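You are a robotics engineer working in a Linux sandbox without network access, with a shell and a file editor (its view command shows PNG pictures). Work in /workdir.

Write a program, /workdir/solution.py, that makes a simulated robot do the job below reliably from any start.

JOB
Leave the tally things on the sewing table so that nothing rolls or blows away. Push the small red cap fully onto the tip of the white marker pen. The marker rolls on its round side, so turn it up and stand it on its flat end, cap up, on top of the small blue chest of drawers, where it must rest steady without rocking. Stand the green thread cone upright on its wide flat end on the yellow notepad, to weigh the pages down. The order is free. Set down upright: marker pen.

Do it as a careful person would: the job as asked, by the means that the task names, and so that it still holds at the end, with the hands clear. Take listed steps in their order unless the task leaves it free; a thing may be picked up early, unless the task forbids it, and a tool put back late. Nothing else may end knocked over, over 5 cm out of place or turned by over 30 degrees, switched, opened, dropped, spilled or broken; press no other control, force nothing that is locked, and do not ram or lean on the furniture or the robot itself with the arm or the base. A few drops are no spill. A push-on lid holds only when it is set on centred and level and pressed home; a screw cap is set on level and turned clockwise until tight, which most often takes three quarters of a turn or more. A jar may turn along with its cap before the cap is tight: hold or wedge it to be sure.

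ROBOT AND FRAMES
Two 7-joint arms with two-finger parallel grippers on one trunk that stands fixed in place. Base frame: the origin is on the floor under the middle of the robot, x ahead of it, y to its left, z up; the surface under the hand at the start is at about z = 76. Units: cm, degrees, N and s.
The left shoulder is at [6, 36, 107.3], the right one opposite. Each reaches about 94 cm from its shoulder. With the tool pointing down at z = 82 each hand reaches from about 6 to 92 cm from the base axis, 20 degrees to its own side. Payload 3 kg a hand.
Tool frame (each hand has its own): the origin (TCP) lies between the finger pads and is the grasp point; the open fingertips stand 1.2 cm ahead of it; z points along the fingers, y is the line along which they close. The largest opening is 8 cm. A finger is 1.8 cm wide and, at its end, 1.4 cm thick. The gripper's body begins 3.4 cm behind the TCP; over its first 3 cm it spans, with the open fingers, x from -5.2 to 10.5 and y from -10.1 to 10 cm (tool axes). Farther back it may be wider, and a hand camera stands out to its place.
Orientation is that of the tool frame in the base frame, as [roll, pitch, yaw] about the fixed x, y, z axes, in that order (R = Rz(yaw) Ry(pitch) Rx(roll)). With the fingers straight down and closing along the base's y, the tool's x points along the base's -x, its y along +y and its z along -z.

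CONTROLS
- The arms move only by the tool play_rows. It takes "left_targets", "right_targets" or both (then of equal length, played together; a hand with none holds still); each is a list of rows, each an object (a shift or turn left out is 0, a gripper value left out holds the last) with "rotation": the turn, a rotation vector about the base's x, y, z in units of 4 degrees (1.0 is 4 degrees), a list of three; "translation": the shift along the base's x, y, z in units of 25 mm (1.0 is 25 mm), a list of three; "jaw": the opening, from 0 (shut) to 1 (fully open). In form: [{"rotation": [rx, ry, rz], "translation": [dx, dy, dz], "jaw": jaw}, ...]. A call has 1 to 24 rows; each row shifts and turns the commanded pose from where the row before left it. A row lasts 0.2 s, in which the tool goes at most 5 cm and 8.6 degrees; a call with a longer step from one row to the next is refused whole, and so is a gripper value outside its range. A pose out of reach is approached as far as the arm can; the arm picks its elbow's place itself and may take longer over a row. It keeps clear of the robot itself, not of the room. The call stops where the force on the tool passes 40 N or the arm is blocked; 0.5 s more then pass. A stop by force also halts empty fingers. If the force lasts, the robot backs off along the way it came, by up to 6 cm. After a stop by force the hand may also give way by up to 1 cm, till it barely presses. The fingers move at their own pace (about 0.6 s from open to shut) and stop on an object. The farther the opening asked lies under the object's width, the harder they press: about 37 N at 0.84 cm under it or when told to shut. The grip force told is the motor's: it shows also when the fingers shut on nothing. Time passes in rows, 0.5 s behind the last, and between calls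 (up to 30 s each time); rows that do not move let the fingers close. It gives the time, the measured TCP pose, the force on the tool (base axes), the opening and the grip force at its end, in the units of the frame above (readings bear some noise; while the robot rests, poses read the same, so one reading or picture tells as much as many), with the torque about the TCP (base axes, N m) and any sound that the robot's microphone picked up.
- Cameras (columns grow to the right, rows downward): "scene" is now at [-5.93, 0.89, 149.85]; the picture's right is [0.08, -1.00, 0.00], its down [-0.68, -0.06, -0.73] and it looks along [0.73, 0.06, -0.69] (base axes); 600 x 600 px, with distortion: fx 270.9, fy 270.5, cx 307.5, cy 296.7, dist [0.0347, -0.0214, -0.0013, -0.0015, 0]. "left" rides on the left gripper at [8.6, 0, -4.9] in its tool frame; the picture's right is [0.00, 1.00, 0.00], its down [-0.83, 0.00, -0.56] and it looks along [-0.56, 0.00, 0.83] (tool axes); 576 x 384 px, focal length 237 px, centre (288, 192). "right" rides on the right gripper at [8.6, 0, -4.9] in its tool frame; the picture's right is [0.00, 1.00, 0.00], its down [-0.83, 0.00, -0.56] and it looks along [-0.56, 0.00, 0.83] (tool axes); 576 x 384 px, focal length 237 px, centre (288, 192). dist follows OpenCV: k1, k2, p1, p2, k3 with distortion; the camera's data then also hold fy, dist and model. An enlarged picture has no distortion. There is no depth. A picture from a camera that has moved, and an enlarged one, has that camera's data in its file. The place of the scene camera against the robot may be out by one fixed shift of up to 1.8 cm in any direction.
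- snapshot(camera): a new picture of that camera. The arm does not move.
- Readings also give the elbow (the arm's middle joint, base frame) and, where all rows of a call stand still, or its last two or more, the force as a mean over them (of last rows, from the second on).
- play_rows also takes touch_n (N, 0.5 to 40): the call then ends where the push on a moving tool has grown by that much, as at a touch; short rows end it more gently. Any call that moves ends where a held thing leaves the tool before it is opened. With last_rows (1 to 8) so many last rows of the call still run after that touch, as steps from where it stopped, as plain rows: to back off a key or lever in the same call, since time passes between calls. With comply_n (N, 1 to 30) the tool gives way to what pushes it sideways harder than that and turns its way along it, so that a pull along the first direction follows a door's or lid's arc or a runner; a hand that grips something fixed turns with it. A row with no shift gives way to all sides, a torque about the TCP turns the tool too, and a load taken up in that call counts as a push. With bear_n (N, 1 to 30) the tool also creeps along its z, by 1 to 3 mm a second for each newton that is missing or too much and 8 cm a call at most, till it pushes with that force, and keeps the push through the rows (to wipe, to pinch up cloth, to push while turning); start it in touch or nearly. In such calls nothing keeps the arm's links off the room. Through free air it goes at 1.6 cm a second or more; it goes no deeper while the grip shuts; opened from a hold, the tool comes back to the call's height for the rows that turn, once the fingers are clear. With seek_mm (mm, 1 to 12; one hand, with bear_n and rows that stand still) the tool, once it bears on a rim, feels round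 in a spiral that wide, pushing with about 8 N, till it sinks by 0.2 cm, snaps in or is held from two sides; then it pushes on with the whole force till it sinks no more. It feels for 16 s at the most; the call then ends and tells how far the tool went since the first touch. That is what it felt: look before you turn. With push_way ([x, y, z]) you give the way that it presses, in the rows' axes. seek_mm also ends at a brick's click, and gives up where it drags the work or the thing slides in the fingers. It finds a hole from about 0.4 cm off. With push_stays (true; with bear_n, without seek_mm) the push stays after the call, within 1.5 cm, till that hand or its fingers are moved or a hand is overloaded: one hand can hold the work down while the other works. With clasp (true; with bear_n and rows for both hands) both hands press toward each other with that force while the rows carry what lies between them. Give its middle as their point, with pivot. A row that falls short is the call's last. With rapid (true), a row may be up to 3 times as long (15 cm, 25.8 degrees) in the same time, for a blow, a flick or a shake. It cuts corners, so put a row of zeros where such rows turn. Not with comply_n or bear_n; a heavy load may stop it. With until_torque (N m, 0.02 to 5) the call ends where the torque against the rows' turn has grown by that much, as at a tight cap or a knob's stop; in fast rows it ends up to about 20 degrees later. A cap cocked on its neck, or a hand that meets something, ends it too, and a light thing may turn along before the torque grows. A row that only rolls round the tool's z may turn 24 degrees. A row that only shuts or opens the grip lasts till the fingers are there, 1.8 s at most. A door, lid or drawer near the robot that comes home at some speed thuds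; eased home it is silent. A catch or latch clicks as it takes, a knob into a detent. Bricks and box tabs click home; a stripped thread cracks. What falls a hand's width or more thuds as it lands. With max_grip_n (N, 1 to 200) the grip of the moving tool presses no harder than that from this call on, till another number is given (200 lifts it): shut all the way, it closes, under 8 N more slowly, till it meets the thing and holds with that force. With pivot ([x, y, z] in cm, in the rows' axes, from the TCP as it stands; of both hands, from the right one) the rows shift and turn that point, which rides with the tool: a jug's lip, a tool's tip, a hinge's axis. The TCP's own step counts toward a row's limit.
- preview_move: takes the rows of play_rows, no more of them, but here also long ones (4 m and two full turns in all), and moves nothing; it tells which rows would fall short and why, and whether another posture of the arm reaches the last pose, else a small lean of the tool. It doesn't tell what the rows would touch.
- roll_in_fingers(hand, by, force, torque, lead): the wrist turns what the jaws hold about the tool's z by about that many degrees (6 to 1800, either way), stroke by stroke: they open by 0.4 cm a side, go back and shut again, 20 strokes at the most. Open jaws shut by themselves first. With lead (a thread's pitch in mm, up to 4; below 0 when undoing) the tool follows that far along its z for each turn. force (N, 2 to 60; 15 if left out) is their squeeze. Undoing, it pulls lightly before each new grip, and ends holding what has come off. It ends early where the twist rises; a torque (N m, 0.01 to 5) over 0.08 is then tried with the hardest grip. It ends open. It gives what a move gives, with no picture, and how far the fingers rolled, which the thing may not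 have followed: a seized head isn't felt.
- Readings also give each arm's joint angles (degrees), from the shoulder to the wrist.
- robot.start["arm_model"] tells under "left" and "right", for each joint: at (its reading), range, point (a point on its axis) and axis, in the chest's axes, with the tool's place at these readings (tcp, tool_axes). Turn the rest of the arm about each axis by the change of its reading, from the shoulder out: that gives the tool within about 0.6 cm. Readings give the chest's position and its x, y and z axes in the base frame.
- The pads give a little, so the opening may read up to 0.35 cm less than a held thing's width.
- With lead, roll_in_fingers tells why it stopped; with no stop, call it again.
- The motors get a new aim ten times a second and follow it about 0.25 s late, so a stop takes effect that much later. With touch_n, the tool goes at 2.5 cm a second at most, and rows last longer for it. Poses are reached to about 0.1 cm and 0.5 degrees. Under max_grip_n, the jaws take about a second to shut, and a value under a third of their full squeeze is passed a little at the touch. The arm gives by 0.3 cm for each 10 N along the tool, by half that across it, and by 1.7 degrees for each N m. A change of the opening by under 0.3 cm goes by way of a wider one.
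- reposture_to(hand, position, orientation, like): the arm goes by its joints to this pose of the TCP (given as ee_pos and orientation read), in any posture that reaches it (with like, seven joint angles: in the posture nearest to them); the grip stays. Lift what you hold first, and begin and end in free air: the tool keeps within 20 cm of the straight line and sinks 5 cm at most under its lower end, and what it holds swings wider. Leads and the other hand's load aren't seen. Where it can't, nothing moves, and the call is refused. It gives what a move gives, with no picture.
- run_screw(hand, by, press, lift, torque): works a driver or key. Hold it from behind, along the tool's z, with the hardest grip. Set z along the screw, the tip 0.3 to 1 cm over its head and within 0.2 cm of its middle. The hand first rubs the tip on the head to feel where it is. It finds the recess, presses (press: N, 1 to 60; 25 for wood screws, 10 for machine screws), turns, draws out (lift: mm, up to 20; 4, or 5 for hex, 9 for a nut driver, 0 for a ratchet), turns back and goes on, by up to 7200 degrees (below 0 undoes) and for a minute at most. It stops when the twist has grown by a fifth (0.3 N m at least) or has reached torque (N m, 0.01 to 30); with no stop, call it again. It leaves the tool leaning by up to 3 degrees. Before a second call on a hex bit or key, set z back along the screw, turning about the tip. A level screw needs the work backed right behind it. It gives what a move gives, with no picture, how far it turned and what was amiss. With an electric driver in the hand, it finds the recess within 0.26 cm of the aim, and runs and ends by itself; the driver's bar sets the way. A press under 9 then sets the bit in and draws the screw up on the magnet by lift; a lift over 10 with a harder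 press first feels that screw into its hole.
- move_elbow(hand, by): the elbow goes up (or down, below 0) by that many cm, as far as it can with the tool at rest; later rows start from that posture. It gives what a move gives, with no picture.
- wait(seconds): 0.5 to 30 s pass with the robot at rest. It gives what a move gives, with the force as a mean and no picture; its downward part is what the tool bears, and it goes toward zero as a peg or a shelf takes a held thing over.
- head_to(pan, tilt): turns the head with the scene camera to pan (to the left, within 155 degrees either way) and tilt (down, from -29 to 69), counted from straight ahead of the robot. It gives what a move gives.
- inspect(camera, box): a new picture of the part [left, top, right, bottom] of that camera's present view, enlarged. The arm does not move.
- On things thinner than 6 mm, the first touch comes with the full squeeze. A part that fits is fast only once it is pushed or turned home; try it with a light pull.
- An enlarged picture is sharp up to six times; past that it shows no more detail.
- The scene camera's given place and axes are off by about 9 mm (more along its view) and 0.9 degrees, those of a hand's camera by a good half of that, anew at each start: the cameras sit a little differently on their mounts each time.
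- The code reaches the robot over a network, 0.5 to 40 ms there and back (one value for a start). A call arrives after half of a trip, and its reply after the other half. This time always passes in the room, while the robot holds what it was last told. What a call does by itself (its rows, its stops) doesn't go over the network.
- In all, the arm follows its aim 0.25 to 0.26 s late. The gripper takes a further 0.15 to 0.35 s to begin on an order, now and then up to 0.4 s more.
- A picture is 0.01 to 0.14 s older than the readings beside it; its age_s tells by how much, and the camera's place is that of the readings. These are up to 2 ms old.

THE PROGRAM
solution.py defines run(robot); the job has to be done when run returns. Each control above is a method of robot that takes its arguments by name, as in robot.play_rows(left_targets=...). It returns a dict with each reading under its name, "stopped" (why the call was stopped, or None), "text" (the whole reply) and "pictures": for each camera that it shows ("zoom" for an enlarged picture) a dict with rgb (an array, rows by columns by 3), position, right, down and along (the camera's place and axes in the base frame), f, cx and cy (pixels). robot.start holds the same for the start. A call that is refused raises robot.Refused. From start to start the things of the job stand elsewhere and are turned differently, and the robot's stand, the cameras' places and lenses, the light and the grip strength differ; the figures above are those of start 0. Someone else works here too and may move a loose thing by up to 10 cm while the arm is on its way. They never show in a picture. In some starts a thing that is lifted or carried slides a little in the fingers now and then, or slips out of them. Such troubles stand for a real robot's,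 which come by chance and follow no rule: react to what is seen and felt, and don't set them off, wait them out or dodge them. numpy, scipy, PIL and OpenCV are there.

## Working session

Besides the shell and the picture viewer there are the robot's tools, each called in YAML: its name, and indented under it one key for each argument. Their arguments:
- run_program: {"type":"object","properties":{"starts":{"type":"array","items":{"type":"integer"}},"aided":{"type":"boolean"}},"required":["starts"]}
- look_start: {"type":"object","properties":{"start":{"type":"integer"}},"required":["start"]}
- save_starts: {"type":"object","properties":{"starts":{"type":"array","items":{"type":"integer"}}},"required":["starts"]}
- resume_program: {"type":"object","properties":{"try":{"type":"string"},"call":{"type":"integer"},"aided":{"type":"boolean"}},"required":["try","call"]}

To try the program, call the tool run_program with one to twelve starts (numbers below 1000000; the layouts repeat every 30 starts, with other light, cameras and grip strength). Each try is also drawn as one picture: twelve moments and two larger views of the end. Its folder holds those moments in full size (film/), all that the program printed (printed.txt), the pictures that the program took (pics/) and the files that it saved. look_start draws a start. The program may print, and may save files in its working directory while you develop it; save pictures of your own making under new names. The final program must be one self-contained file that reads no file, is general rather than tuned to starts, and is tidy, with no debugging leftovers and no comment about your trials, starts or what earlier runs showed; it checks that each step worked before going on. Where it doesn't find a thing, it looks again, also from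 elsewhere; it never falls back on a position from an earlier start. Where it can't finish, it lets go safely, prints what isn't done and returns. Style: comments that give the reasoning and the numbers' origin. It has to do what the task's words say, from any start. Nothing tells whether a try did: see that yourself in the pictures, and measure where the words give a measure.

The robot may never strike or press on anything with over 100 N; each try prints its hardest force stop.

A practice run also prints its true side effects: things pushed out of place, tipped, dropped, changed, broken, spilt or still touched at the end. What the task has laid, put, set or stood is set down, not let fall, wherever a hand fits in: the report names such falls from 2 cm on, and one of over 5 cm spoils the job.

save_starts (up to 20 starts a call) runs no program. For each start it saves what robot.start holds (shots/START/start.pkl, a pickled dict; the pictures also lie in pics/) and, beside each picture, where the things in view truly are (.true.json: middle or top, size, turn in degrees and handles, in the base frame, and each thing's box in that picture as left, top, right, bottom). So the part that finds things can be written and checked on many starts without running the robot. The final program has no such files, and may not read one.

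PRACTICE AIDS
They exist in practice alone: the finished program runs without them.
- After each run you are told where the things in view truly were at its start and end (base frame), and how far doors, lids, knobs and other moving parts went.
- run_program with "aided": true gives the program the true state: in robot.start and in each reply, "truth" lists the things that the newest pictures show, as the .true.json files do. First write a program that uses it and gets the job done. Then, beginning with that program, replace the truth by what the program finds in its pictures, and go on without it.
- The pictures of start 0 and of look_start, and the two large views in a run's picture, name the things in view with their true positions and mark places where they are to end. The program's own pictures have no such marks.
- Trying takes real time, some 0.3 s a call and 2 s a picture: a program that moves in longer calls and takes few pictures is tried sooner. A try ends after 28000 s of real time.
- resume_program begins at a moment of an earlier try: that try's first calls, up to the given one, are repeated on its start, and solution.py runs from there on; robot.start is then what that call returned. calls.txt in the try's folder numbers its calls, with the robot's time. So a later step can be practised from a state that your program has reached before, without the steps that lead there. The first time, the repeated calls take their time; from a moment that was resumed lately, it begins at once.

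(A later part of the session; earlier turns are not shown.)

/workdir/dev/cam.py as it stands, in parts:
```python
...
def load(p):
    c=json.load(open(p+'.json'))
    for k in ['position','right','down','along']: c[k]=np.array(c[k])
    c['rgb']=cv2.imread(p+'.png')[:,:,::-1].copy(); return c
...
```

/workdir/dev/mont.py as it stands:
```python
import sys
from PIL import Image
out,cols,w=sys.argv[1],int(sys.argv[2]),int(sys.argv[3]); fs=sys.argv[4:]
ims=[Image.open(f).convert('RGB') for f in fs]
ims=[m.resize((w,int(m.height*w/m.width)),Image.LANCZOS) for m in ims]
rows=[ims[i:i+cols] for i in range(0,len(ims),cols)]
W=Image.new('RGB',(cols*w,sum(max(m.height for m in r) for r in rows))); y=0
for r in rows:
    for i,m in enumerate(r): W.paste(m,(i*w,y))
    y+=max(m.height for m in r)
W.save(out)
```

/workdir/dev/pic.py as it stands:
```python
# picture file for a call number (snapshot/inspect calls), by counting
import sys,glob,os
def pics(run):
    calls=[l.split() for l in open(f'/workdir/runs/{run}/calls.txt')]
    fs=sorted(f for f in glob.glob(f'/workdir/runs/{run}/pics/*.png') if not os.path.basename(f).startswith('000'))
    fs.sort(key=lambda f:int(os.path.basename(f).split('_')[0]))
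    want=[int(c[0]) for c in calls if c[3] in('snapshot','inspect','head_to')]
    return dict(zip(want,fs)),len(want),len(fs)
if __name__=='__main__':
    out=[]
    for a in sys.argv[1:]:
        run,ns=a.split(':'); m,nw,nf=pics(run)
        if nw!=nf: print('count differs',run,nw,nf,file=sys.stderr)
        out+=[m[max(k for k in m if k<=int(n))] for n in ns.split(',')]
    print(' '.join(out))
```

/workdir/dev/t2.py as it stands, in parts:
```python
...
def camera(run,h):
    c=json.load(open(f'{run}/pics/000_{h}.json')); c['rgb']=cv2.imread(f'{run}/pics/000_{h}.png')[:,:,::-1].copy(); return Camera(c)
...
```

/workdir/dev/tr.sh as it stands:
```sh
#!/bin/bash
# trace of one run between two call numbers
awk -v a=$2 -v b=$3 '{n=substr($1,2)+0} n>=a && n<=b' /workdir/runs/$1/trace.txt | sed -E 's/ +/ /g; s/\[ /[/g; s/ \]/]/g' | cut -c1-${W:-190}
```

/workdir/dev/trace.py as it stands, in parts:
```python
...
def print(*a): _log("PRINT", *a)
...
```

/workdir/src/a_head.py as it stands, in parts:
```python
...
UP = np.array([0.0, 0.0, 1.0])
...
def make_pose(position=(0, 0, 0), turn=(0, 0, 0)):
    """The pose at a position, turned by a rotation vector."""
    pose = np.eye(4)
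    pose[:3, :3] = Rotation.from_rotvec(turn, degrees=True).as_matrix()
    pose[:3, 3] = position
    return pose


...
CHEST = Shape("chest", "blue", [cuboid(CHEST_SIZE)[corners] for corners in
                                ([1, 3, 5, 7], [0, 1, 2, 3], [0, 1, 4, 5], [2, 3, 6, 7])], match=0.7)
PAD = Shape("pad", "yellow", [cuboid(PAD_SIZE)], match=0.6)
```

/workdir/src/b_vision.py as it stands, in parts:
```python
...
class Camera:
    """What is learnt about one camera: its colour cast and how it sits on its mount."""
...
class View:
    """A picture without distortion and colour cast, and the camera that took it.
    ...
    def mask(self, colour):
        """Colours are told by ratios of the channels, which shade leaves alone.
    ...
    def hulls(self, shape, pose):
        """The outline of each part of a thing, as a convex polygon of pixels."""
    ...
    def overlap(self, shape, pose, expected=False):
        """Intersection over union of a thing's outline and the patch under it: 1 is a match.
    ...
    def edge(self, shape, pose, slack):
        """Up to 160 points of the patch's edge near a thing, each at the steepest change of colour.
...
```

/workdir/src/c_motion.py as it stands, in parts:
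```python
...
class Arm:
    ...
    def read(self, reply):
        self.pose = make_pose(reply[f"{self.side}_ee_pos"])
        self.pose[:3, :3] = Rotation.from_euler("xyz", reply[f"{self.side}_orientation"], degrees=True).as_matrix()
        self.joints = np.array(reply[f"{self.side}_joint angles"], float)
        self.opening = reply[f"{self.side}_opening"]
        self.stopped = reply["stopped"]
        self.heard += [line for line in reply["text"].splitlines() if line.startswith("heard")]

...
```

```bash
cd /workdir && W=170 dev/tr.sh 019_start14 50 211; 
```

```text
[51 56s] load cone [4.23 -0.08 7.59] z[-0.51 -0. -0.86] h122 tilt 0.9 open 5.19 iou 0.96 | err [-0.27 0.07 0.26] true tilt 2 yaw -142.0
[53 59s] feel 2 True [76.51 42.33 85.86] goal [76.43 42.3 84.29]
[57 62s] sight cone left [77.02 41.89 76.8] z[-0. 0. 1.] h20 iou 0.97 seen 1.01 | err [-0.08 -0.01 0.] true tilt 0 yaw -141.0
[58 63s] go right [31.98 -40.03 110.] z[0.17 -0. -0.99] h-180 [-5. -65. -4. 166. -3. 69. -6.] 0.6s
[58 63s] PRINT Trying again: the left arm finds no free way
[59 66s] feel 8 False [73.22 44.79 97.84] goal [73.25 44.94 97.72]
[60 67s] go right [31.99 -40.04 109.99] z[0.17 -0. -0.99] h-180 [-5. -65. -4. 166. -3. 69. -6.] 0.9s
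[63 74s] go left [25.13 58.44 92.73] z[-0. -0. -1.] h-171 [-92. -44. 53. 170. 46. 51. -73.] 5.1s
[67 74s] sight cap left [23.36 58.65 76.] z[0. 0. 1.] h-178 iou 0.92 seen 0.91 | err [-0.14 0.05 0.08] true tilt 0 yaw -135.0
[69 79s] go left [23.26 58.69 91.02] z[0.01 -0. -1.] h-127 [-99. -48. 61. 172. 55. 52. -38.] 2.8s
[71 79s] sight cap left [23.42 58.66 76.] z[0. 0. 1.] h-161 iou 0.88 seen 0.88 | err [-0.08 0.06 0.08] true tilt 0 yaw -135.0
[72 80s] go left [23.51 58.63 94.23] z[0. 0. -1.] h-88 [-102. -59. 60. 170. 55. 65. 1.] 1.6s
[75 80s] sight cap left [23.42 58.76 76.] z[0. 0. 1.] h-89 iou 0.94 seen 0.92 | err [-0.08 0.16 0.08] true tilt 0 yaw -135.0
[77 85s] go left [23.72 58.46 87.44] z[0. 0. -1.] h-127 [-103. -38. 69. 172. 60. 42. -39.] 2.8s
[79 85s] sight cap left [23.41 58.7 76.] z[0. 0. 1.] h-42 iou 0.98 seen 0.98 | err [-0.09 0.1 0.08] true tilt 0 yaw -135.0
[79 85s] mount [-0.15 -0.11 -0.99 -0.04 0.66 0.04]
[81 89s] go left [32.09 56.43 114.96] z[0.2 0.16 -0.97] h-142 [-92. -69. 37. 151. 43. 81. -38.] 3.3s
[83 89s] sight chest left [38.66 62.03 76.] z[0. 0. 1.] h-127 iou 0.97 seen 1.01 | err [-0.04 0.13 0.] true tilt 0 yaw -128.0
[86 97s] go left [19.45 73.72 85.05] z[-0.05 -0.26 -0.96] h81 [-91. 7. 19. 146. -0. 43. -170.] 3.3s
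[88 97s] sight marker left None
[88 97s] PRINT Trying again: the marker is not where it was
[89 101s] feel 8 False [19.37 73.74 93.3] goal [19.45 73.72 93.]
[91 101s] sight marker left None
[92 101s] sight marker right None
[93 106s] go left [26.05 64.92 111.81] z[-0. -0. -1.] h-145 [-105. -50. 39. 145. 29. 79. -48.] 3.7s
[95 106s] sight marker left [19.31 75.26 76.9] z[-0.17 -0.99 0.] h-100 iou 0.95 seen 1.02 | err [-0.03 0.14 0.] true tilt 90 yaw 169.0
[96 108s] go right [32.09 -39.93 110.07] z[0.18 0. -0.98] h180 [-5. -65. -4. 166. -2. 69. -6.] 1.2s
[96 108s] mount [-0.15 -0.11 -0.99 -0.04 0.66 0.04]
[97 109s] go left [31.37 56.59 115.22] z[0.2 0.16 -0.97] h-142 [-92. -69. 36. 152. 42. 81. -38.] 1.0s
[99 109s] sight chest left [38.66 61.97 76.] z[0. 0. 1.] h-127 iou 0.96 seen 1.01 | err [-0.04 0.07 0.] true tilt 0 yaw -128.0
[102 117s] go left [19.37 73.04 84.56] z[-0.09 -0.49 -0.87] h80 [-91. 15. 19. 136. -1. 60. -171.] 3.3s
[103 117s] sight marker left None
[103 117s] PRINT Trying again: the marker is not where it was
[104 121s] feel 8 False [19.3 72.89 92.85] goal [19.37 73.04 93.]
[106 121s] sight marker left None
[107 121s] sight marker right None
[108 127s] go left [26.1 65.14 112.09] z[0. 0. -1.] h-104 [-107. -51. 40. 144. 31. 80. -9.] 3.4s
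[111 127s] sight marker left [19.21 75.22 76.9] z[-0.16 -0.99 0.] h-99 iou 0.95 seen 1.03 | err [-0.1 0.11 0.] true tilt 90 yaw 169.0
[112 130s] go right [32. -40. 109.98] z[0.17 -0. -0.99] h-180 [-5. -65. -4. 166. -3. 69. -6.] 0.9s
[112 130s] mount [-0.15 -0.11 -0.99 -0.04 0.66 0.04]
[113 131s] go left [31.8 56.36 115.03] z[0.2 0.16 -0.97] h-142 [-85. -65. 33. 153. 37. 76. -33.] 1.1s
[115 131s] sight chest left [38.67 62.01 76.] z[0. 0. 1.] h-127 iou 0.96 seen 1.01 | err [-0.03 0.11 0.] true tilt 0 yaw -128.0
[118 137s] go left [17.34 67.52 85.7] z[0.1 0.18 -0.98] h-119 [-103. -8. 46. 170. 54. 7. -49.] 2.9s
[120 137s] sight marker left [19.31 75.14 76.9] z[-0.17 -0.99 0.] h-100 iou 0.97 seen 1.00 | err [-0. 0.02 0.] true tilt 90 yaw 169.0
[123 138s] sight marker left [19.3 75.12 76.9] z[-0.17 -0.99 0.] h-100 iou 0.97 seen 0.99 | err [-0.01 0.01 0.] true tilt 90 yaw 169.0
[125 143s] STOP stopped in row 15 (left hand): the force on the tool passed its limit at 40 N (the readings are from after the stop); the commanded pose is now the measur
[125 143s] feel 4 True [18.25 69.24 77.38] goal [18.27 69.01 77.55]
[126 144s] PRINT take marker left grip 78 open 1.67
[128 144s] load marker [-5.68 -0.01 1.65] z[0.98 0. -0.21] h-10 tilt 90.0 open 1.67 iou 0.96 | err [-0.06 -0.13 0.06] true tilt 91 yaw 148.0
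[131 146s] load marker [-5.79 -0.05 1.54] z[0.98 0. -0.19] h-4 tilt 91.0 open 1.67 iou 0.97 | err [0.01 -0.06 0.03] true tilt 91 yaw 148.0
[134 162s] go left [37.76 63.54 97.37] z[0.98 -0.02 -0.2] h-2 [-84. -11. 22. 164. 111. 71. 27.] 17.8s
[135 162s] sight chest left [38.69 61.69 76.] z[0. 0. 1.] h-128 iou 0.88 seen 0.18 | err [-0.01 -0.21 0.] true tilt 0 yaw -128.0
[137 162s] load marker [-5.7 -0.15 1.51] z[0.98 0. -0.18] h-5 tilt 0.8 open 1.66 iou 0.96 | err [-0. 0.19 0.18] true tilt 1 yaw -32.0
[140 163s] load marker [-5.68 -0.17 1.53] z[0.98 0. -0.19] h-11 tilt 0.2 open 1.66 iou 0.96 | err [-0.05 0.2 0.16] true tilt 1 yaw -32.0
[142 167s] feel 2 True [37.75 63.27 94.25] goal [37.83 63.37 92.69]
[146 170s] sight marker left [38.49 63.45 88.2] z[0. -0. 1.] h39 iou 0.47 seen 0.99 | err [0.19 0.15 0.] true tilt 0 yaw -32.0
[147 171s] go right [32.02 -39.98 109.97] z[0.17 -0. -0.99] h-180 [-5. -65. -4. 166. -3. 69. -6.] 0.8s
[147 171s] mount [-0.15 -0.11 -0.99 -0.04 0.66 0.04]
[149 176s] go left [23.33 58.93 96.] z[0. 0.01 -1.] h-127 [-77. -44. 30. 172. 26. 51. -19.] 5.3s
[151 176s] sight cap left [23.32 58.73 76.] z[0. 0. 1.] h-44 iou 0.98 seen 0.99 | err [-0.18 0.13 0.08] true tilt 0 yaw -135.0
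[153 181s] go left [19.65 60.87 86.38] z[0.46 -0.25 -0.85] h150 [-78. -12. 6. 169. 52. 43. -147.] 3.8s
[155 181s] sight cap left [23.32 58.72 76.] z[0. 0. 1.] h-46 iou 0.98 seen 0.88 | err [-0.18 0.12 0.08] true tilt 0 yaw -135.0
[158 183s] sight cap left [23.31 58.75 76.] z[0. 0. 1.] h-46 iou 0.98 seen 0.88 | err [-0.19 0.15 0.08] true tilt 0 yaw -135.0
[160 187s] feel 4 False [23.4 58.76 79.5] goal [23.31 58.75 79.5]
[162 189s] PRINT take cap left grip 32 open 1.68
[164 189s] load cap [1.96 -0. 2.85] z[-0.53 0. -0.85] h-160 tilt 0.0 open 1.68 iou 0.98 | err [-0.21 0.2 0.] true tilt 0 yaw -136.0
[167 191s] load cap [2. -0. 2.84] z[-0.54 0. -0.84] h-160 tilt 0.4 open 1.68 iou 0.99 | err [-0.22 0.14 -0.02] true tilt 0 yaw -136.0
[168 197s] PRINT Trying again: the left arm was stopped: stopped in row 4 (left hand): the force on the tool changed by as much as was asked; the commanded pose now lies 
[170 197s] load cap [1.97 -0.03 2.85] z[-0.54 0. -0.84] h-162 tilt 4.6 open 1.68 iou 0.99 | err [-0.21 0.14 0.03] true tilt 5 yaw -133.0
[171 200s] PRINT Trying again: the left arm was stopped: stopped in row 1 (left hand): the force on the tool changed by as much as was asked; the commanded pose now lies 
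[173 200s] load cap [1.98 0.02 2.88] z[-0.53 -0. -0.85] h-162 tilt 4.5 open 1.68 iou 0.99 | err [-0.18 0.11 0.] true tilt 5 yaw -133.0
[174 210s] go left [34.33 63.29 107.07] z[0.53 0.01 -0.85] h-180 [-73. -39. 21. 158. 53. 50. -86.] 14.2s
[176 210s] sight marker left [38.35 63.55 88.2] z[0. -0. 1.] h25 iou 0.45 seen 0.99 | err [-0.05 0.05 0.] true tilt 0 yaw -33.0
[179 213s] load cap [1.92 0.01 2.91] z[-0.52 -0. -0.85] h-161 tilt 0.9 open 1.68 iou 0.97 | err [-0.18 0.09 0.] true tilt 1 yaw -107.0
[194 238s] feel 4 True [38.26 63.6 100.58] goal [38.46 63.55 99.96]
[194 238s] PRINT hook True [0.57, -0.04, 0.15, -0.17, -0.49, -0.69]
[195 240s] heard: snap
[195 240s] feel 18 True [38.34 63.59 100.44] goal [38.26 63.6 97.58]
[199 243s] sight capped marker left [38.1 63.62 88.2] z[-0. 0. 1.] h44 iou 0.69 seen 0.86 | err [-0. 0.02 0.66] true tilt 0 yaw -30.0
[200 244s] go right [32.02 -40. 110.06] z[0.17 -0. -0.99] h-180 [-5. -65. -4. 166. -3. 69. -6.] 0.9s
[203 250s] go left [65.58 36.32 94.67] z[0.64 0.3 -0.7] h-156 [-93. -79. 98. 130. 108. 34. -30.] 4.7s
[205 250s] sight cone left [77.16 42.08 76.8] z[-0. 0. 1.] h39 iou 0.97 seen 1.01 | err [0.06 0.18 0.] true tilt 0 yaw -141.0
[206 251s] go right [32. -39.95 110.04] z[0.18 0. -0.98] h180 [-5. -66. -4. 166. -2. 69. -6.] 0.7s
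[208 256s] go left [33.19 59.63 110.56] z[0.38 0.32 -0.87] h-139 [-79. -64. 37. 164. 52. 51. -37.] 4.2s
[210 256s] sight capped marker left [38.18 63.69 88.2] z[-0. 0. 1.] h36 iou 0.92 seen 0.90 | err [0.08 0.09 0.66] true tilt 0 yaw -30.0
[211 258s] go left [31.73 40.11 109.91] z[0.17 0. -0.99] h180 [-54. -78. 32. 163. 38. 85. -46.] 1.5s
[211 258s] PRINT Done.
[211 258s] END real 346
```

```bash
cd /workdir && W=170 dev/tr.sh 019_start22 30 100; W=170 dev/tr.sh 019_start11 30 60;  W=170 dev/tr.sh 019_start8 155 172
```

```text
[31 25s] sight cone right [57.58 -26.68 76.] z[0. 0. 1.] h-1 iou 0.96 seen 1.01 | err [0.18 -0.08 0.] true tilt 0 yaw 175.0
[33 29s] feel 4 True [57.52 -26.62 85.12] goal [57.58 -26.68 85.]
[35 31s] PRINT take cone right grip 45 open 4.95
[36 31s] load cone [6.31 -0.01 6.53] z[-0.7 -0. -0.71] h139 tilt 0.2 open 4.95 iou 0.98 | err [0.18 -0.08 0.06] true tilt 0 yaw 175.0
[38 33s] load cone [6.44 0.02 6.51] z[-0.71 -0. -0.7] h142 tilt 0.7 open 4.95 iou 0.98 | err [0.09 -0.08 -0.07] true tilt 0 yaw 175.0
[39 50s] go right [95.77 -33.76 88.85] z[0.69 -0.17 -0.7] h166 [16. 71. -26. 54. 11. 15. 20.] 16.5s
[40 50s] sight pad right None
[40 50s] PRINT Trying again: the pad is not where it was
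[41 50s] load cone [6.48 0.01 6.52] z[-0.71 -0. -0.7] h143 tilt 0.1 open 4.95 iou 0.98 | err [0.16 -0.07 -0.04] true tilt 1 yaw -166.0
[42 52s] go right [95.64 -33.66 88.98] z[0.69 -0.17 -0.7] h167 [16. 70. -25. 55. 11. 15. 20.] 1.6s
[43 52s] sight pad right [100.9 -33.85 76.] z[0. 0. 1.] h-1 iou 0.77 seen 0.19 | err [4.6 -3.35 0.] true tilt 0 yaw 89.0
[44 52s] load cone [6.43 -0.01 6.53] z[-0.71 -0. -0.71] h144 tilt 0.3 open 4.95 iou 0.98 | err [0.14 -0. 0.02] true tilt 1 yaw -166.0
[46 54s] load cone [6.43 -0.05 6.51] z[-0.71 -0. -0.7] h144 tilt 0.4 open 4.95 iou 0.98 | err [0.12 -0.04 -0.06] true tilt 1 yaw -166.0
[48 57s] feel 2 True [95.82 -33.57 85.94] goal [95.77 -33.73 84.86]
[52 61s] sight cone right [96.04 -33.67 76.8] z[-0. -0. 1.] h11 iou 0.96 seen 1.01 | err [0.24 -0.07 0.] true tilt 0 yaw -166.0
[53 65s] go right [32.15 -39.85 109.9] z[0.17 0. -0.99] h-180 [23. -72. -26. 164. -28. 76. 17.] 3.1s
[54 68s] go left [55.86 24.09 93.6] z[0.14 -0.21 -0.97] h124 [33. 3. -20. 141. 24. 28. -64.] 2.2s
[56 68s] sight cap left [58.54 20.13 76.] z[0. 0. 1.] h-91 iou 0.96 seen 0.87 | err [0.54 0.33 0.08] true tilt 0 yaw 180.0
[57 70s] go left [55.42 21.07 90.78] z[0.25 -0.07 -0.97] h163 [41. 7. -23. 144. 8. 15. -6.] 1.6s
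[59 70s] sight cap left [58.28 20.35 76.] z[0. 0. 1.] h-81 iou 0.95 seen 0.93 | err [0.28 0.55 0.08] true tilt 0 yaw 180.0
[60 72s] go left [54.5 18.8 93.76] z[0.25 0.1 -0.96] h-156 [53. 3. -32. 141. -20. 27. 62.] 1.3s
[62 72s] sight cap left [58.04 20.46 76.] z[0. 0. 1.] h-71 iou 0.93 seen 0.98 | err [0.04 0.66 0.08] true tilt 0 yaw 180.0
[63 74s] go left [57.95 20.5 87.2] z[-0.01 -0. -1.] h163 [39. 18. -22. 129. 12. 35. -9.] 1.1s
[65 74s] sight cap left [58.23 20.33 76.] z[0. 0. 1.] h-81 iou 0.95 seen 0.93 | err [0.23 0.53 0.08] true tilt 0 yaw 180.0
[65 74s] mount [-0.34 -0.25 -0.61 -0.64 -0.22 -0.56]
[66 76s] go left [62. 16.42 110.33] z[0.24 -0.08 -0.97] h161 [41. -1. -22. 119. -1. 47. 0.] 1.6s
[69 76s] sight chest left [69.14 13.51 76.] z[0. 0. 1.] h165 iou 0.75 seen 1.01 | err [-1.96 0.61 0.] true tilt 0 yaw 165.0
[71 82s] go left [61.68 31.25 85.56] z[0.02 0.03 -1.] h-125 [34. 24. -28. 126. 17. 33. 49.] 2.5s
[73 82s] sight marker left [66.99 34.25 76.9] z[-0.82 -0.57 0.] h-146 iou 0.98 seen 1.01 | err [0.06 -0.1 0.] true tilt 90 yaw 124.0
[76 84s] sight marker left [67. 34.29 76.9] z[-0.82 -0.57 0.] h-146 iou 0.98 seen 1.01 | err [0.07 -0.06 0.] true tilt 90 yaw 124.0
[78 88s] feel 4 False [61.84 30.84 77.54] goal [61.88 30.78 77.55]
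[79 90s] PRINT take marker left grip 88 open 1.65
[81 90s] load marker [-5.92 -0.19 0.76] z[1. -0. -0.04] h84 tilt 89.9 open 1.65 iou 0.97 | err [0.1 -0.08 0.07] true tilt 90 yaw 146.0
[84 92s] load marker [-5.94 -0.18 0.67] z[1. -0. -0.02] h86 tilt 90.6 open 1.65 iou 0.96 | err [0.21 -0.1 0.05] true tilt 90 yaw 146.0
[86 105s] go left [69.4 15.72 97.08] z[-0.2 -0.98 -0.03] h-101 [-3. 44. 2. 90. 79. 97. 46.] 14.8s
[87 105s] sight chest left None
[87 105s] PRINT Trying again: the chest is not where it was
[89 105s] load marker [-5.76 -0.23 0.66] z[1. -0. -0.03] h86 tilt 0.1 open 1.65 iou 0.96 | err [0.22 0.06 0.2] true tilt 1 yaw -133.0
[90 107s] go left [69.03 14.04 96.97] z[-0.2 -0.98 -0.03] h-103 [-2. 43. 3. 91. 80. 95. 45.] 1.7s
[91 107s] sight chest left None
[91 107s] PRINT Trying again: the chest is not where it was
[93 107s] load marker [-5.79 -0.21 0.62] z[1. -0. -0.02] h87 tilt 0.5 open 1.64 iou 0.96 | err [0.24 0.1 0.16] true tilt 1 yaw -133.0
[94 108s] go left [69.03 14.05 97.08] z[-0.2 -0.98 -0.02] h-85 [-2. 44. 3. 91. 80. 96. 46.] 1.5s
[95 108s] sight chest left None
[95 108s] PRINT Trying again: the chest is not where it was
[99 135s] go left [77.46 28.6 80.56] z[0.01 -0.03 -1.] h115 [6. 49. -0. 85. 3. 45. -62.] 27.1s
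[100 140s] feel 2 True [77.58 28.67 77.48] goal [77.54 28.63 77.12]
[30 24s] sight cone right [55.83 -31.55 76.] z[0. 0. 1.] h-22 iou 0.97 seen 1.01 | err [0.03 0.05 0.] true tilt 0 yaw -108.0
[32 28s] feel 4 False [55.71 -31.55 85.03] goal [55.83 -31.55 85.]
[34 30s] PRINT take cone right grip 10 open 5.29
[35 30s] load cone [1.46 -0. 8.87] z[-0.17 -0. -0.98] h-141 tilt 0.1 open 5.29 iou 0.96 | err [0.02 0.08 0.04] true tilt 0 yaw -108.0
[37 32s] load cone [1.5 0.01 8.84] z[-0.19 -0. -0.98] h-141 tilt 0.7 open 5.29 iou 0.96 | err [0.05 0.06 0.03] true tilt 0 yaw -108.0
[39 39s] PRINT Trying again: the right arm was stopped: stopped in row 3 (right hand): the force on the tool changed by as much as was asked; the commanded pose now lies 
[42 39s] load cone [3.2 0.06 11.95] z[-0.3 -0. -0.95] h-133 tilt 12.6 open 4.05 iou 0.79 | err [0.57 -0.24 0.43] true tilt 3 yaw -98.0
[44 51s] go right [85.37 -19.86 92.] z[0.29 0.08 -0.95] h-165 [24. 51. -18. 71. 21. 43. -14.] 10.8s
[45 51s] sight pad right [86.03 -19.68 76.] z[0. 0. 1.] h101 iou 0.99 seen 0.20 | err [-0.87 -0.18 0.] true tilt 0 yaw -79.0
[49 51s] load cone [3.33 0.11 12.27] z[-0.3 -0. -0.95] h-134 tilt 0.3 open 4.05 iou 0.83 | err [0.45 -0.31 -0.] true tilt 9 yaw -106.0
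[54 53s] load cone [3.33 0.17 12.27] z[-0.3 -0. -0.95] h-128 tilt 0.2 open 4.05 iou 0.85 | err [0.44 -0.27 0.01] true tilt 9 yaw -106.0
[56 58s] feel 2 True [85.45 -19.86 89.95] goal [85.5 -19.96 88.34]
[57 59s] TRUTH moved green thread cone [85.5, -19.3, 83.2] [85.8, -18.4, 82.8] -106.0 -104.0 0 play_rows
[60 61s] sight cone right [85.89 -18.34 76.8] z[-0. 0. 1.] h21 iou 0.96 seen 1.01 | err [0.09 0.06 0.] true tilt 0 yaw -104.0
[158 176s] feel 4 True [75.55 12.77 100.61] goal [75.54 12.78 100.]
[158 176s] PRINT hook True [0.33, -0.17, -0.24, -0.31, -0.36, -0.63]
[159 179s] heard: snap
[159 179s] feel 18 True [75.54 12.78 100.48] goal [75.55 12.77 97.61]
[160 180s] TRUTH moved marker cap [75.6, 12.8, 99.4] [77.1, 12.6, 99.4] 177.0 177.0 2 play_rows
[163 182s] sight capped marker left [76.74 12.92 88.2] z[0. -0. 1.] h-91 iou 0.90 seen 0.98 | err [0.04 0.02 0.66] true tilt 0 yaw -82.0
[164 186s] go left [31.95 40.05 110.01] z[0.18 -0.01 -0.98] h180 [6. -67. -13. 166. -12. 70. 2.] 2.5s
[165 189s] go right [74.03 -21.62 99.11] z[0.25 0.05 -0.97] h-168 [47. 29. -40. 102. 26. 42. -16.] 2.9s
[167 189s] sight cone right [78.57 -20.77 76.8] z[0. 0. 1.] h137 iou 0.95 seen 1.01 | err [-0.03 0.13 0.] true tilt 0 yaw -155.0
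[168 192s] go right [32.05 -39.97 110.01] z[0.18 0.01 -0.98] h-180 [26. -74. -28. 164. -30. 77. 19.] 2.1s
[169 196s] go left [73.48 13.88 111.97] z[0.24 -0.07 -0.97] h162 [22. 19. -4. 90. 1. 56. -0.] 3.1s
[171 196s] sight capped marker left [76.75 12.91 88.2] z[0. -0. 1.] h-93 iou 0.96 seen 0.96 | err [0.05 0.01 0.66] true tilt 0 yaw -82.0
[172 200s] go left [32.17 40.08 109.86] z[0.17 -0. -0.98] h180 [5. -66. -13. 166. -12. 70. 2.] 2.7s
[172 200s] PRINT Done.
[172 200s] END real 258
```

```bash
cd /workdir && python3 dev/mont.py pics/m.png 3 520 $(python3 dev/pic.py 019_start22:40,67,68,69,87 019_start14:87,88,103); head -c 1500 runs/019_start8/calls.txt; sed -n 158,162p runs/019_start8/calls.txt | cut -c1-400;  sed -n 123,127p runs/019_start14/calls.txt | cut -c1-400; ls runs/019_start8
```

```text
1 0.9 s snapshot
2 1.0 s inspect
3 1.9 s inspect
4 2.7 s inspect
5 3.6 s inspect
6 4.0 s inspect
7 5.1 s inspect
8 5.3 s inspect
9 6.1 s snapshot
10 6.2 s inspect
11 8.9 s play_rows
12 10.4 s play_rows
13 10.4 s snapshot
14 10.5 s inspect
15 12.4 s play_rows
16 12.5 s snapshot
17 12.5 s inspect
18 14.6 s play_rows
19 14.7 s snapshot
20 14.7 s inspect
21 16.4 s play_rows
22 16.5 s snapshot
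23 16.5 s inspect
24 16.7 s inspect
25 20.4 s play_rows
26 21.1 s play_rows
27 22.9 s play_rows
28 23.0 s snapshot
29 23.0 s inspect
30 23.2 s inspect
31 26.0 s play_rows
32 26.0 s snapshot
33 26.1 s inspect
34 28.0 s play_rows
35 28.0 s snapshot
36 28.1 s inspect
37 30.0 s play_rows
38 30.1 s snapshot
39 30.1 s inspect
40 31.9 s play_rows
41 31.9 s snapshot
42 32.0 s inspect
43 34.5 s play_rows
44 34.5 s snapshot
45 34.6 s inspect
46 36.2 s wait
47 36.2 s snapshot
48 36.2 s inspect
49 37.0 s play_rows
50 40.4 s play_rows
51 40.4 s snapshot
52 42.0 s play_rows
53 42.0 s snapshot
54 42.1 s inspect
55 44.2 s play_rows
56 44.2 s snapshot
57 44.3 s inspect
58 53.4 s play_rows
59 53.4 s snapshot
60 53.5 s snapshot
61 53.6 s inspect
62 54.5 s play_rows
63 54.5 s snapshot
64 54.5 s inspect
65 56.0 s play_rows
66 58.3 s play_rows
67 59.4 s play_rows
68 61.5 s play_rows
69 61.6 s snapshot
70 61.6 s inspect
71 65.1 s play_rows
72 67.5 s play_rows
73 67.6 s snapshot
74 67.6 s inspect
75 69.7 s play_rows
76 69.7 s snapshot
77 69.8 s inspect
78 71.5 s play_rows
79 71.6 s snapshot
80 71.6 s inspect
81 73.158 175.7 s play_rows
159 178.6 s play_rows
160 179.7 s play_rows
161 182.0 s play_rows
162 182.1 s snapshot
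123 138.5 s inspect
124 139.3 s play_rows
125 143.0 s play_rows
126 144.1 s play_rows
127 144.2 s snapshot
calls.txt
film
film.png
pics
printed.txt
solution.py
trace.txt
```

View /workdir/pics/m.png

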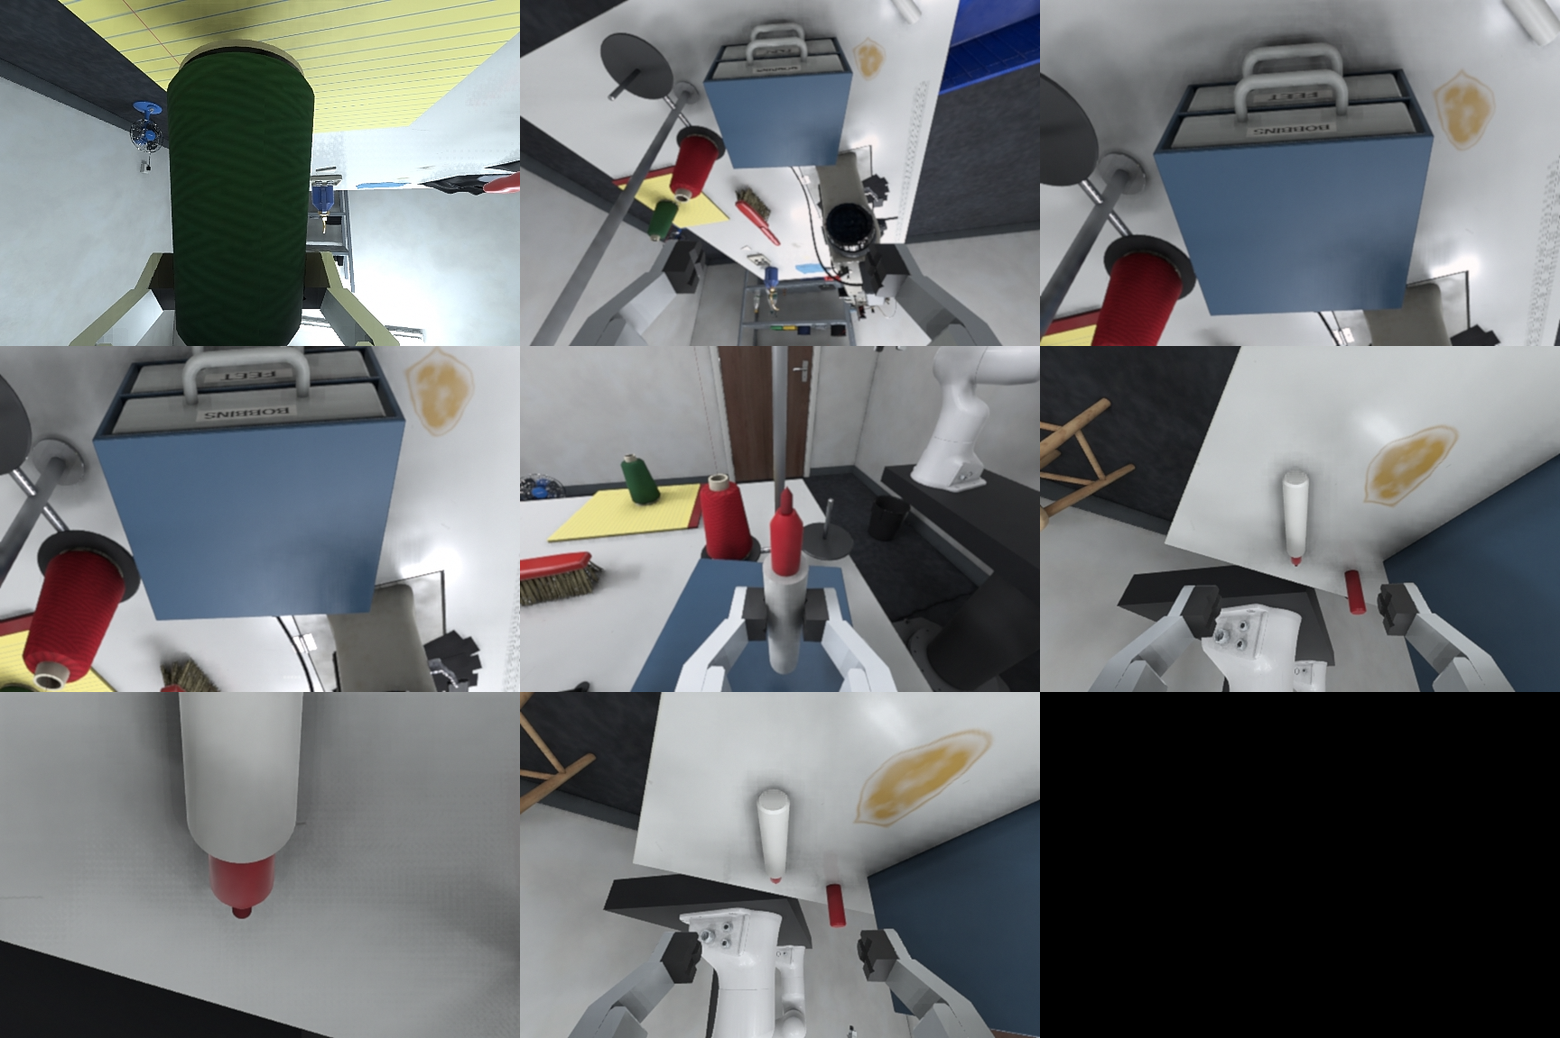

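```bash
cd /workdir && python3 dev/pic.py 019_start22:67,68,69,40,43,87; ls runs/019_start22/pics | head -8; cat runs/019_start22/pics/$(ls runs/019_start22/pics | grep json | head -1); cat dev/pic.py; grep -n "chest" runs/019_start22/trace.txt | head -20
```

```text
/workdir/runs/019_start22/pics/076_left.png /workdir/runs/019_start22/pics/077_zoom.png /workdir/runs/019_start22/pics/078_zoom.png /workdir/runs/019_start22/pics/046_right.png /workdir/runs/019_start22/pics/049_right.png /workdir/runs/019_start22/pics/100_left.png
000_left.json
000_left.png
000_right.json
000_right.png
000_scene.json
000_scene.png
001_left.json
001_left.png
{"position": [51.2, 30.95, 107.9], "right": [0.0012, 1.0, 0.0002], "down": [0.8264, -0.0012, 0.5631], "along": [0.5631, -0.0005, -0.8264], "f": 236.8, "cx": 288.0, "cy": 192.0, "age_s": 0.1}# picture file for a call number (snapshot/inspect calls), by counting
import sys,glob,os
def pics(run):
    calls=[l.split() for l in open(f'/workdir/runs/{run}/calls.txt')]
    fs=sorted(f for f in glob.glob(f'/workdir/runs/{run}/pics/*.png') if not os.path.basename(f).startswith('000'))
    fs.sort(key=lambda f:int(os.path.basename(f).split('_')[0]))
    want=[int(c[0]) for c in calls if c[3] in('snapshot','inspect','head_to')]
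    return dict(zip(want,fs)),len(want),len(fs)
if __name__=='__main__':
    out=[]
    for a in sys.argv[1:]:
        run,ns=a.split(':'); m,nw,nf=pics(run)
        if nw!=nf: print('count differs',run,nw,nf,file=sys.stderr)
        out+=[m[max(k for k in m if k<=int(n))] for n in ns.split(',')]
    print(' '.join(out))
1:[2 0s] sight chest left [68.78 13.91 76.  ] z[0. 0. 1.] h174 iou 0.71 seen 1.01 | err [-2.32  1.01  0.  ] true tilt 0 yaw 165.0
47:[69 76s] sight chest left [69.14 13.51 76.  ] z[0. 0. 1.] h165 iou 0.75 seen 1.01 | err [-1.96  0.61  0.  ] true tilt 0 yaw 165.0
56:[87 105s] sight chest left None
57:[87 105s] PRINT Trying again: the chest is not where it was
60:[91 107s] sight chest left None
61:[91 107s] PRINT Trying again: the chest is not where it was
64:[95 108s] sight chest left None
65:[95 108s] PRINT Trying again: the chest is not where it was
73:[111 151s] sight chest left [69.14 13.44 76.  ] z[0. 0. 1.] h165 iou 0.74 seen 1.01 | err [-1.96  0.54  0.  ] true tilt 0 yaw 165.0
82:[129 184s] sight chest left None
83:[129 184s] PRINT Trying again: the chest is not where it was
91:[143 222s] sight chest left [69.16 13.46 76.  ] z[0. 0. 1.] h165 iou 0.75 seen 1.01 | err [-1.94  0.56  0.  ] true tilt 0 yaw 165.0
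100:[161 260s] sight chest left None
101:[161 260s] PRINT Trying again: the chest is not where it was
109:[175 293s] sight chest left [69.15 13.43 76.  ] z[0. 0. 1.] h165 iou 0.75 seen 1.01 | err [-1.95  0.53  0.  ] true tilt 0 yaw 165.0
118:[193 326s] sight chest left None
119:[193 326s] PRINT Trying again: the chest is not where it was
127:[207 356s] sight chest left [69.16 13.45 76.  ] z[0. 0. 1.] h165 iou 0.75 seen 1.01 | err [-1.94  0.55  0.  ] true tilt 0 yaw 165.0
136:[225 388s] sight chest left None
137:[225 388s] PRINT Trying again: the chest is not where it was
```

```bash
cd /workdir && cat > dev/lp.py <<'EOF'
import sys,json,os,pickle
exec(''.join(open(f'/workdir/src/{f}').read() for f in sorted(os.listdir('/workdir/src')) if f.endswith('.py')))
from PIL import Image
np.set_printoptions(precision=2,suppress=True,linewidth=200)
def lp(f):
    d=json.load(open(f[:-4]+'.json')); d['rgb']=np.array(Image.open(f).convert('RGB')); return d
def runview(run,name,cam,mount=None):
    c=Camera(lp(f'/workdir/runs/{run}/pics/000_{cam}.png'))
    if mount is not None: c.mount=np.array(mount,float)
    return View(lp(f'/workdir/runs/{run}/pics/{name}.png'),c)
def show(v,shape,pose=None,pts=None):
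    im=np.clip(v.rgb,0,255).astype(np.uint8).copy(); m=v.mask(shape.colour)>0
    im[m]=(0.6*im[m]+0.4*np.array([255,0,255])).astype(np.uint8)
    if pose is not None:
        for h in v.hulls(shape,pose): cv2.polylines(im,[np.rint(h).astype(np.int32)],True,(0,255,0),1)
    if pts is not None:
        for p in pts: cv2.circle(im,tuple(np.rint(p).astype(int).tolist()),1,(255,255,0),-1)
    return im[...,::-1]
EOF
cat > /tmp/a.py <<'EOF'
exec(open('/workdir/dev/lp.py').read())
m=[-0.34,-0.25,-0.61,-0.64,-0.22,-0.56]
T=make_pose((71.1,12.9,76),165*UP); F=make_pose((69.14,13.51,76),165*UP)
ims=[]
for n in ('076_left','077_zoom','100_left'):
    v=runview('019_start22',n,'left',m); print(v.camera.gain, v.overlap(CHEST,T), v.overlap(CHEST,F))
    ims.append(show(v,CHEST,T,v.edge(CHEST,T,.5)))
v=runview('019_start22','077_zoom','left',m); print(v.rgb[150,280],v.rgb[250,280],v.rgb[320,380],v.rgb[330,350])
v=runview('019_start22','046_right','right'); ims.append(show(v,PAD,make_pose((96.3,-30.5,76),89*UP)))
cv2.imwrite('/workdir/pics/m.png',np.vstack([np.hstack(ims[:2]),np.hstack(ims[2:])]))
EOF
python3 /tmp/a.py; grep -n "pad" runs/019_start22/trace.txt | head
```

```text
[1.02 1.   0.99] 0.9456550624501727 0.7590441420511118
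[1.02 1.   0.99] 0.9406230956733699 0.7494542348214003
[1.02 1.   0.99] 0.538034425319267 0.3664973433759561
[88.72 88.86 86.93] [ 82.74  99.72 120.1 ] [55.21 71.05 88.69] [ 79.44  93.99 111.69]
2:[3 0s] sight pad left [102.73 -28.34  76.  ] z[0. 0. 1.] h89 iou 0.62 seen 0.75 | err [6.43 2.16 0.  ] true tilt 0 yaw 89.0
18:[25 19s] sight pad right [100.87 -33.74  76.  ] z[0. 0. 1.] h-1 iou 0.71 seen 0.99 | err [ 4.57 -3.24  0.  ] true tilt 0 yaw 89.0
27:[40 50s] sight pad right None
28:[40 50s] PRINT Trying again: the pad is not where it was
31:[43 52s] sight pad right [100.9  -33.85  76.  ] z[0. 0. 1.] h-1 iou 0.77 seen 0.19 | err [ 4.6  -3.35  0.  ] true tilt 0 yaw 89.0
```

View /workdir/pics/m.png

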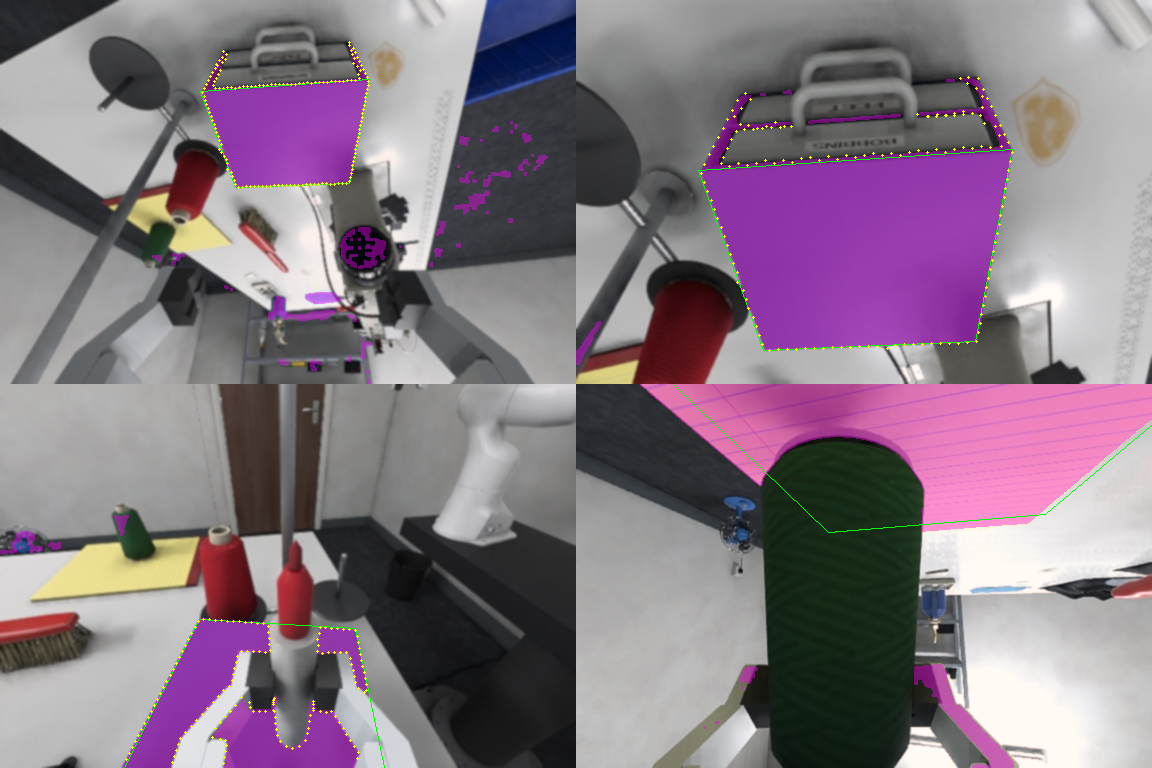

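```bash
cd /workdir && python3 dev/pic.py 019_start22:3,23,24,25; sed -n 1,20p runs/019_start22/trace.txt | cut -c1-170; cat > /tmp/a.py <<'EOF'
exec(open('/workdir/dev/lp.py').read())
import subprocess
ims=[]
T=make_pose((96.3,-30.5,76),89*UP); F=make_pose((100.87,-33.74,76),-1*UP)
for f,c in zip(subprocess.check_output('python3 /workdir/dev/pic.py 019_start22:3,23,24,25',shell=True,text=True).split(),['left']+['right']*3):
    v=runview('019_start22',os.path.basename(f)[:-4],c); print(v.overlap(PAD,T),v.overlap(PAD,F))
    ims.append(show(v,PAD,T,v.edge(PAD,T,.5)))
cv2.imwrite('/workdir/pics/m.png',np.vstack([np.hstack(ims[:2]),np.hstack(ims[2:])]))
EOF
python3 /tmp/a.py
```

```text
/workdir/runs/019_start22/pics/003_zoom.png /workdir/runs/019_start22/pics/026_right.png /workdir/runs/019_start22/pics/027_zoom.png /workdir/runs/019_start22/pics/028_zoom.png
[2 0s] sight chest left [68.78 13.91 76.  ] z[0. 0. 1.] h174 iou 0.71 seen 1.01 | err [-2.32  1.01  0.  ] true tilt 0 yaw 165.0
[3 0s] sight pad left [102.73 -28.34  76.  ] z[0. 0. 1.] h89 iou 0.62 seen 0.75 | err [6.43 2.16 0.  ] true tilt 0 yaw 89.0
[3 0s] sight cone left None
[5 0s] sight cap left [58.14 20.76 76.  ] z[0. 0. 1.] h-90 iou 0.96 seen 0.89 | err [0.14 0.96 0.08] true tilt 0 yaw 180.0
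[6 0s] sight marker left [67.08 35.04 76.9 ] z[-0.82 -0.57  0.  ] h-145 iou 0.94 seen 1.02 | err [0.16 0.68 0.  ] true tilt 90 yaw 124.0
[8 0s] sight cone right [ 57.8  -27.55  76.  ] z[0. 0. 1.] h-9 iou 0.99 seen 1.01 | err [ 0.4  -0.95  0.  ] true tilt 0 yaw 175.0
[9 9s] go left [ 31.85  39.94 109.88] z[ 0.17  0.   -0.99] h180 [ -2. -66.  -6. 166.  -5.  70.  -4.] 1.8s
[10 10s] go right [ 53.01 -24.71 101.29] z[ 0.22 -0.13 -0.97] h149 [  8. -11.   8. 143. -15.  38.  58.] 1.2s
[12 10s] sight cone right [ 57.27 -27.54  76.  ] z[0. 0. 1.] h-14 iou 0.98 seen 1.01 | err [-0.13 -0.94  0.  ] true tilt 0 yaw 175.0
[13 12s] go right [ 48.78 -29.13  96.67] z[ 0.5   0.08 -0.86] h-170 [ 14. -15. -10. 166. -22.  -2.  16.] 1.5s
[15 12s] sight cone right [ 58.04 -27.32  76.  ] z[0. 0. 1.] h-4 iou 0.96 seen 1.01 | err [ 0.64 -0.72  0.  ] true tilt 0 yaw 175.0
[16 14s] go right [ 54.5  -31.37 101.32] z[ 0.16  0.2  -0.97] h-130 [ 56. -17. -53. 142.  -4.  38. -44.] 1.4s
[18 14s] sight cone right [ 58.42 -26.98  76.  ] z[0. 0. 1.] h-19 iou 0.98 seen 1.01 | err [ 1.02 -0.38  0.  ] true tilt 0 yaw 175.0
[19 16s] go right [ 55.08 -27.52  94.43] z[ 0.26  0.04 -0.96] h-170 [ 51.  -2. -42. 147.  -4.  19.   4.] 1.3s
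[21 16s] sight cone right [ 57.96 -27.36  76.  ] z[0. 0. 1.] h12 iou 0.97 seen 1.01 | err [ 0.56 -0.76  0.  ] true tilt 0 yaw 175.0
[21 16s] mount [ 0.62 -0.43  0.01 -0.2   0.71 -0.04]
[22 19s] go right [ 85.29 -29.88 106.85] z[ 0.49  0.03 -0.87] h-175 [ 30.  36. -32.  83.  28.  38. -15.] 2.1s
[25 19s] sight pad right [100.87 -33.74  76.  ] z[0. 0. 1.] h-1 iou 0.71 seen 0.99 | err [ 4.57 -3.24  0.  ] true tilt 0 yaw 89.0
[26 23s] go right [ 52.62 -23.23  90.46] z[ 0.61 -0.38 -0.7 ] h147 [109.  48. -72. 153.  37.  -1.  45.] 2.9s
[28 23s] sight cone right [ 57.59 -26.7   76.  ] z[0. 0. 1.] h9 iou 0.96 seen 1.01 | err [ 0.19 -0.1   0.  ] true tilt 0 yaw 175.0
0.5738269635216476 0.6468775344687754
0.8724783535065053 0.7353149327671621
0.875528106556584 0.7318263990604753
0.8759405708439025 0.735972214950172
```

View /workdir/pics/m.png

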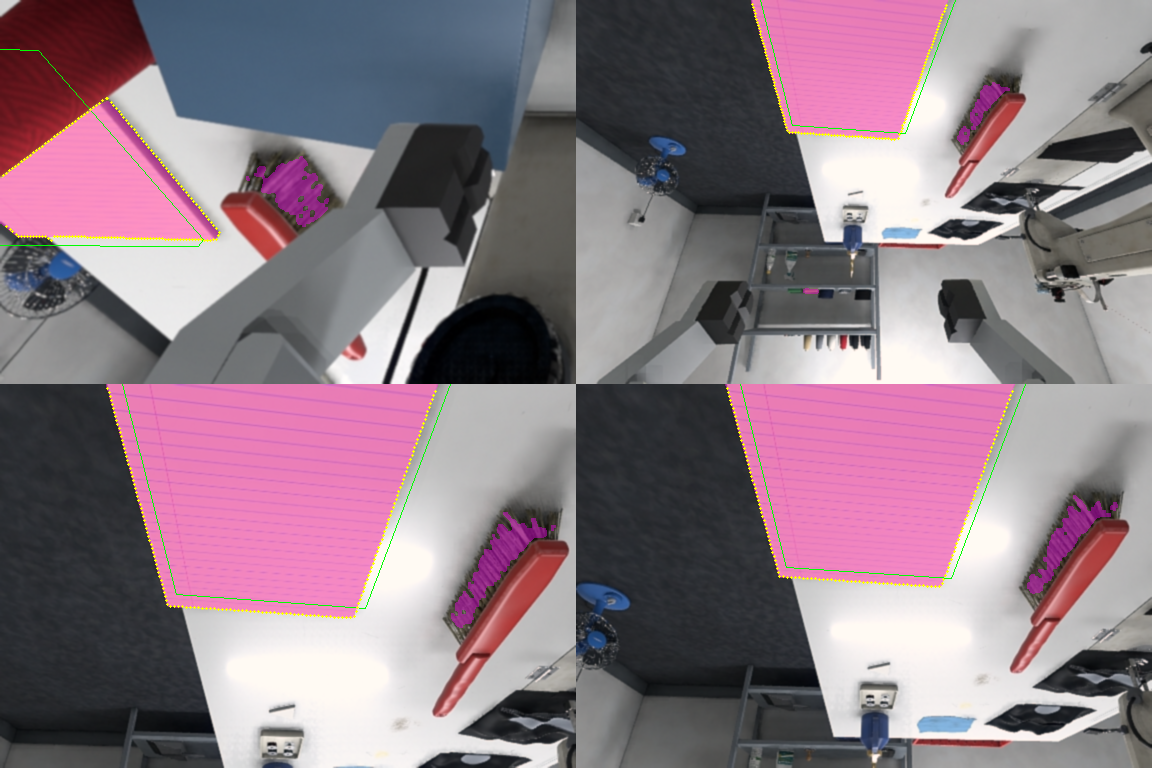

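```bash
cd /workdir && grep -E "STOP|was stopped" runs/019_start14/trace.txt; python3 dev/mont.py pics/m.png 3 520 $(python3 dev/pic.py 019_start14:119,127,166,169,172,175)
```

```text
[125 143s] STOP stopped in row 15 (left hand): the force on the tool passed its limit at 40 N (the readings are from after the stop); the commanded pose is now the measured one
[168 197s] PRINT Trying again: the left arm was stopped: stopped in row 4 (left hand): the force on the tool changed by as much as was asked; the commanded pose now lies on the row's line, as far along as the tool got
[171 200s] PRINT Trying again: the left arm was stopped: stopped in row 1 (left hand): the force on the tool changed by as much as was asked; the commanded pose now lies on the row's line, as far along as the tool got
```

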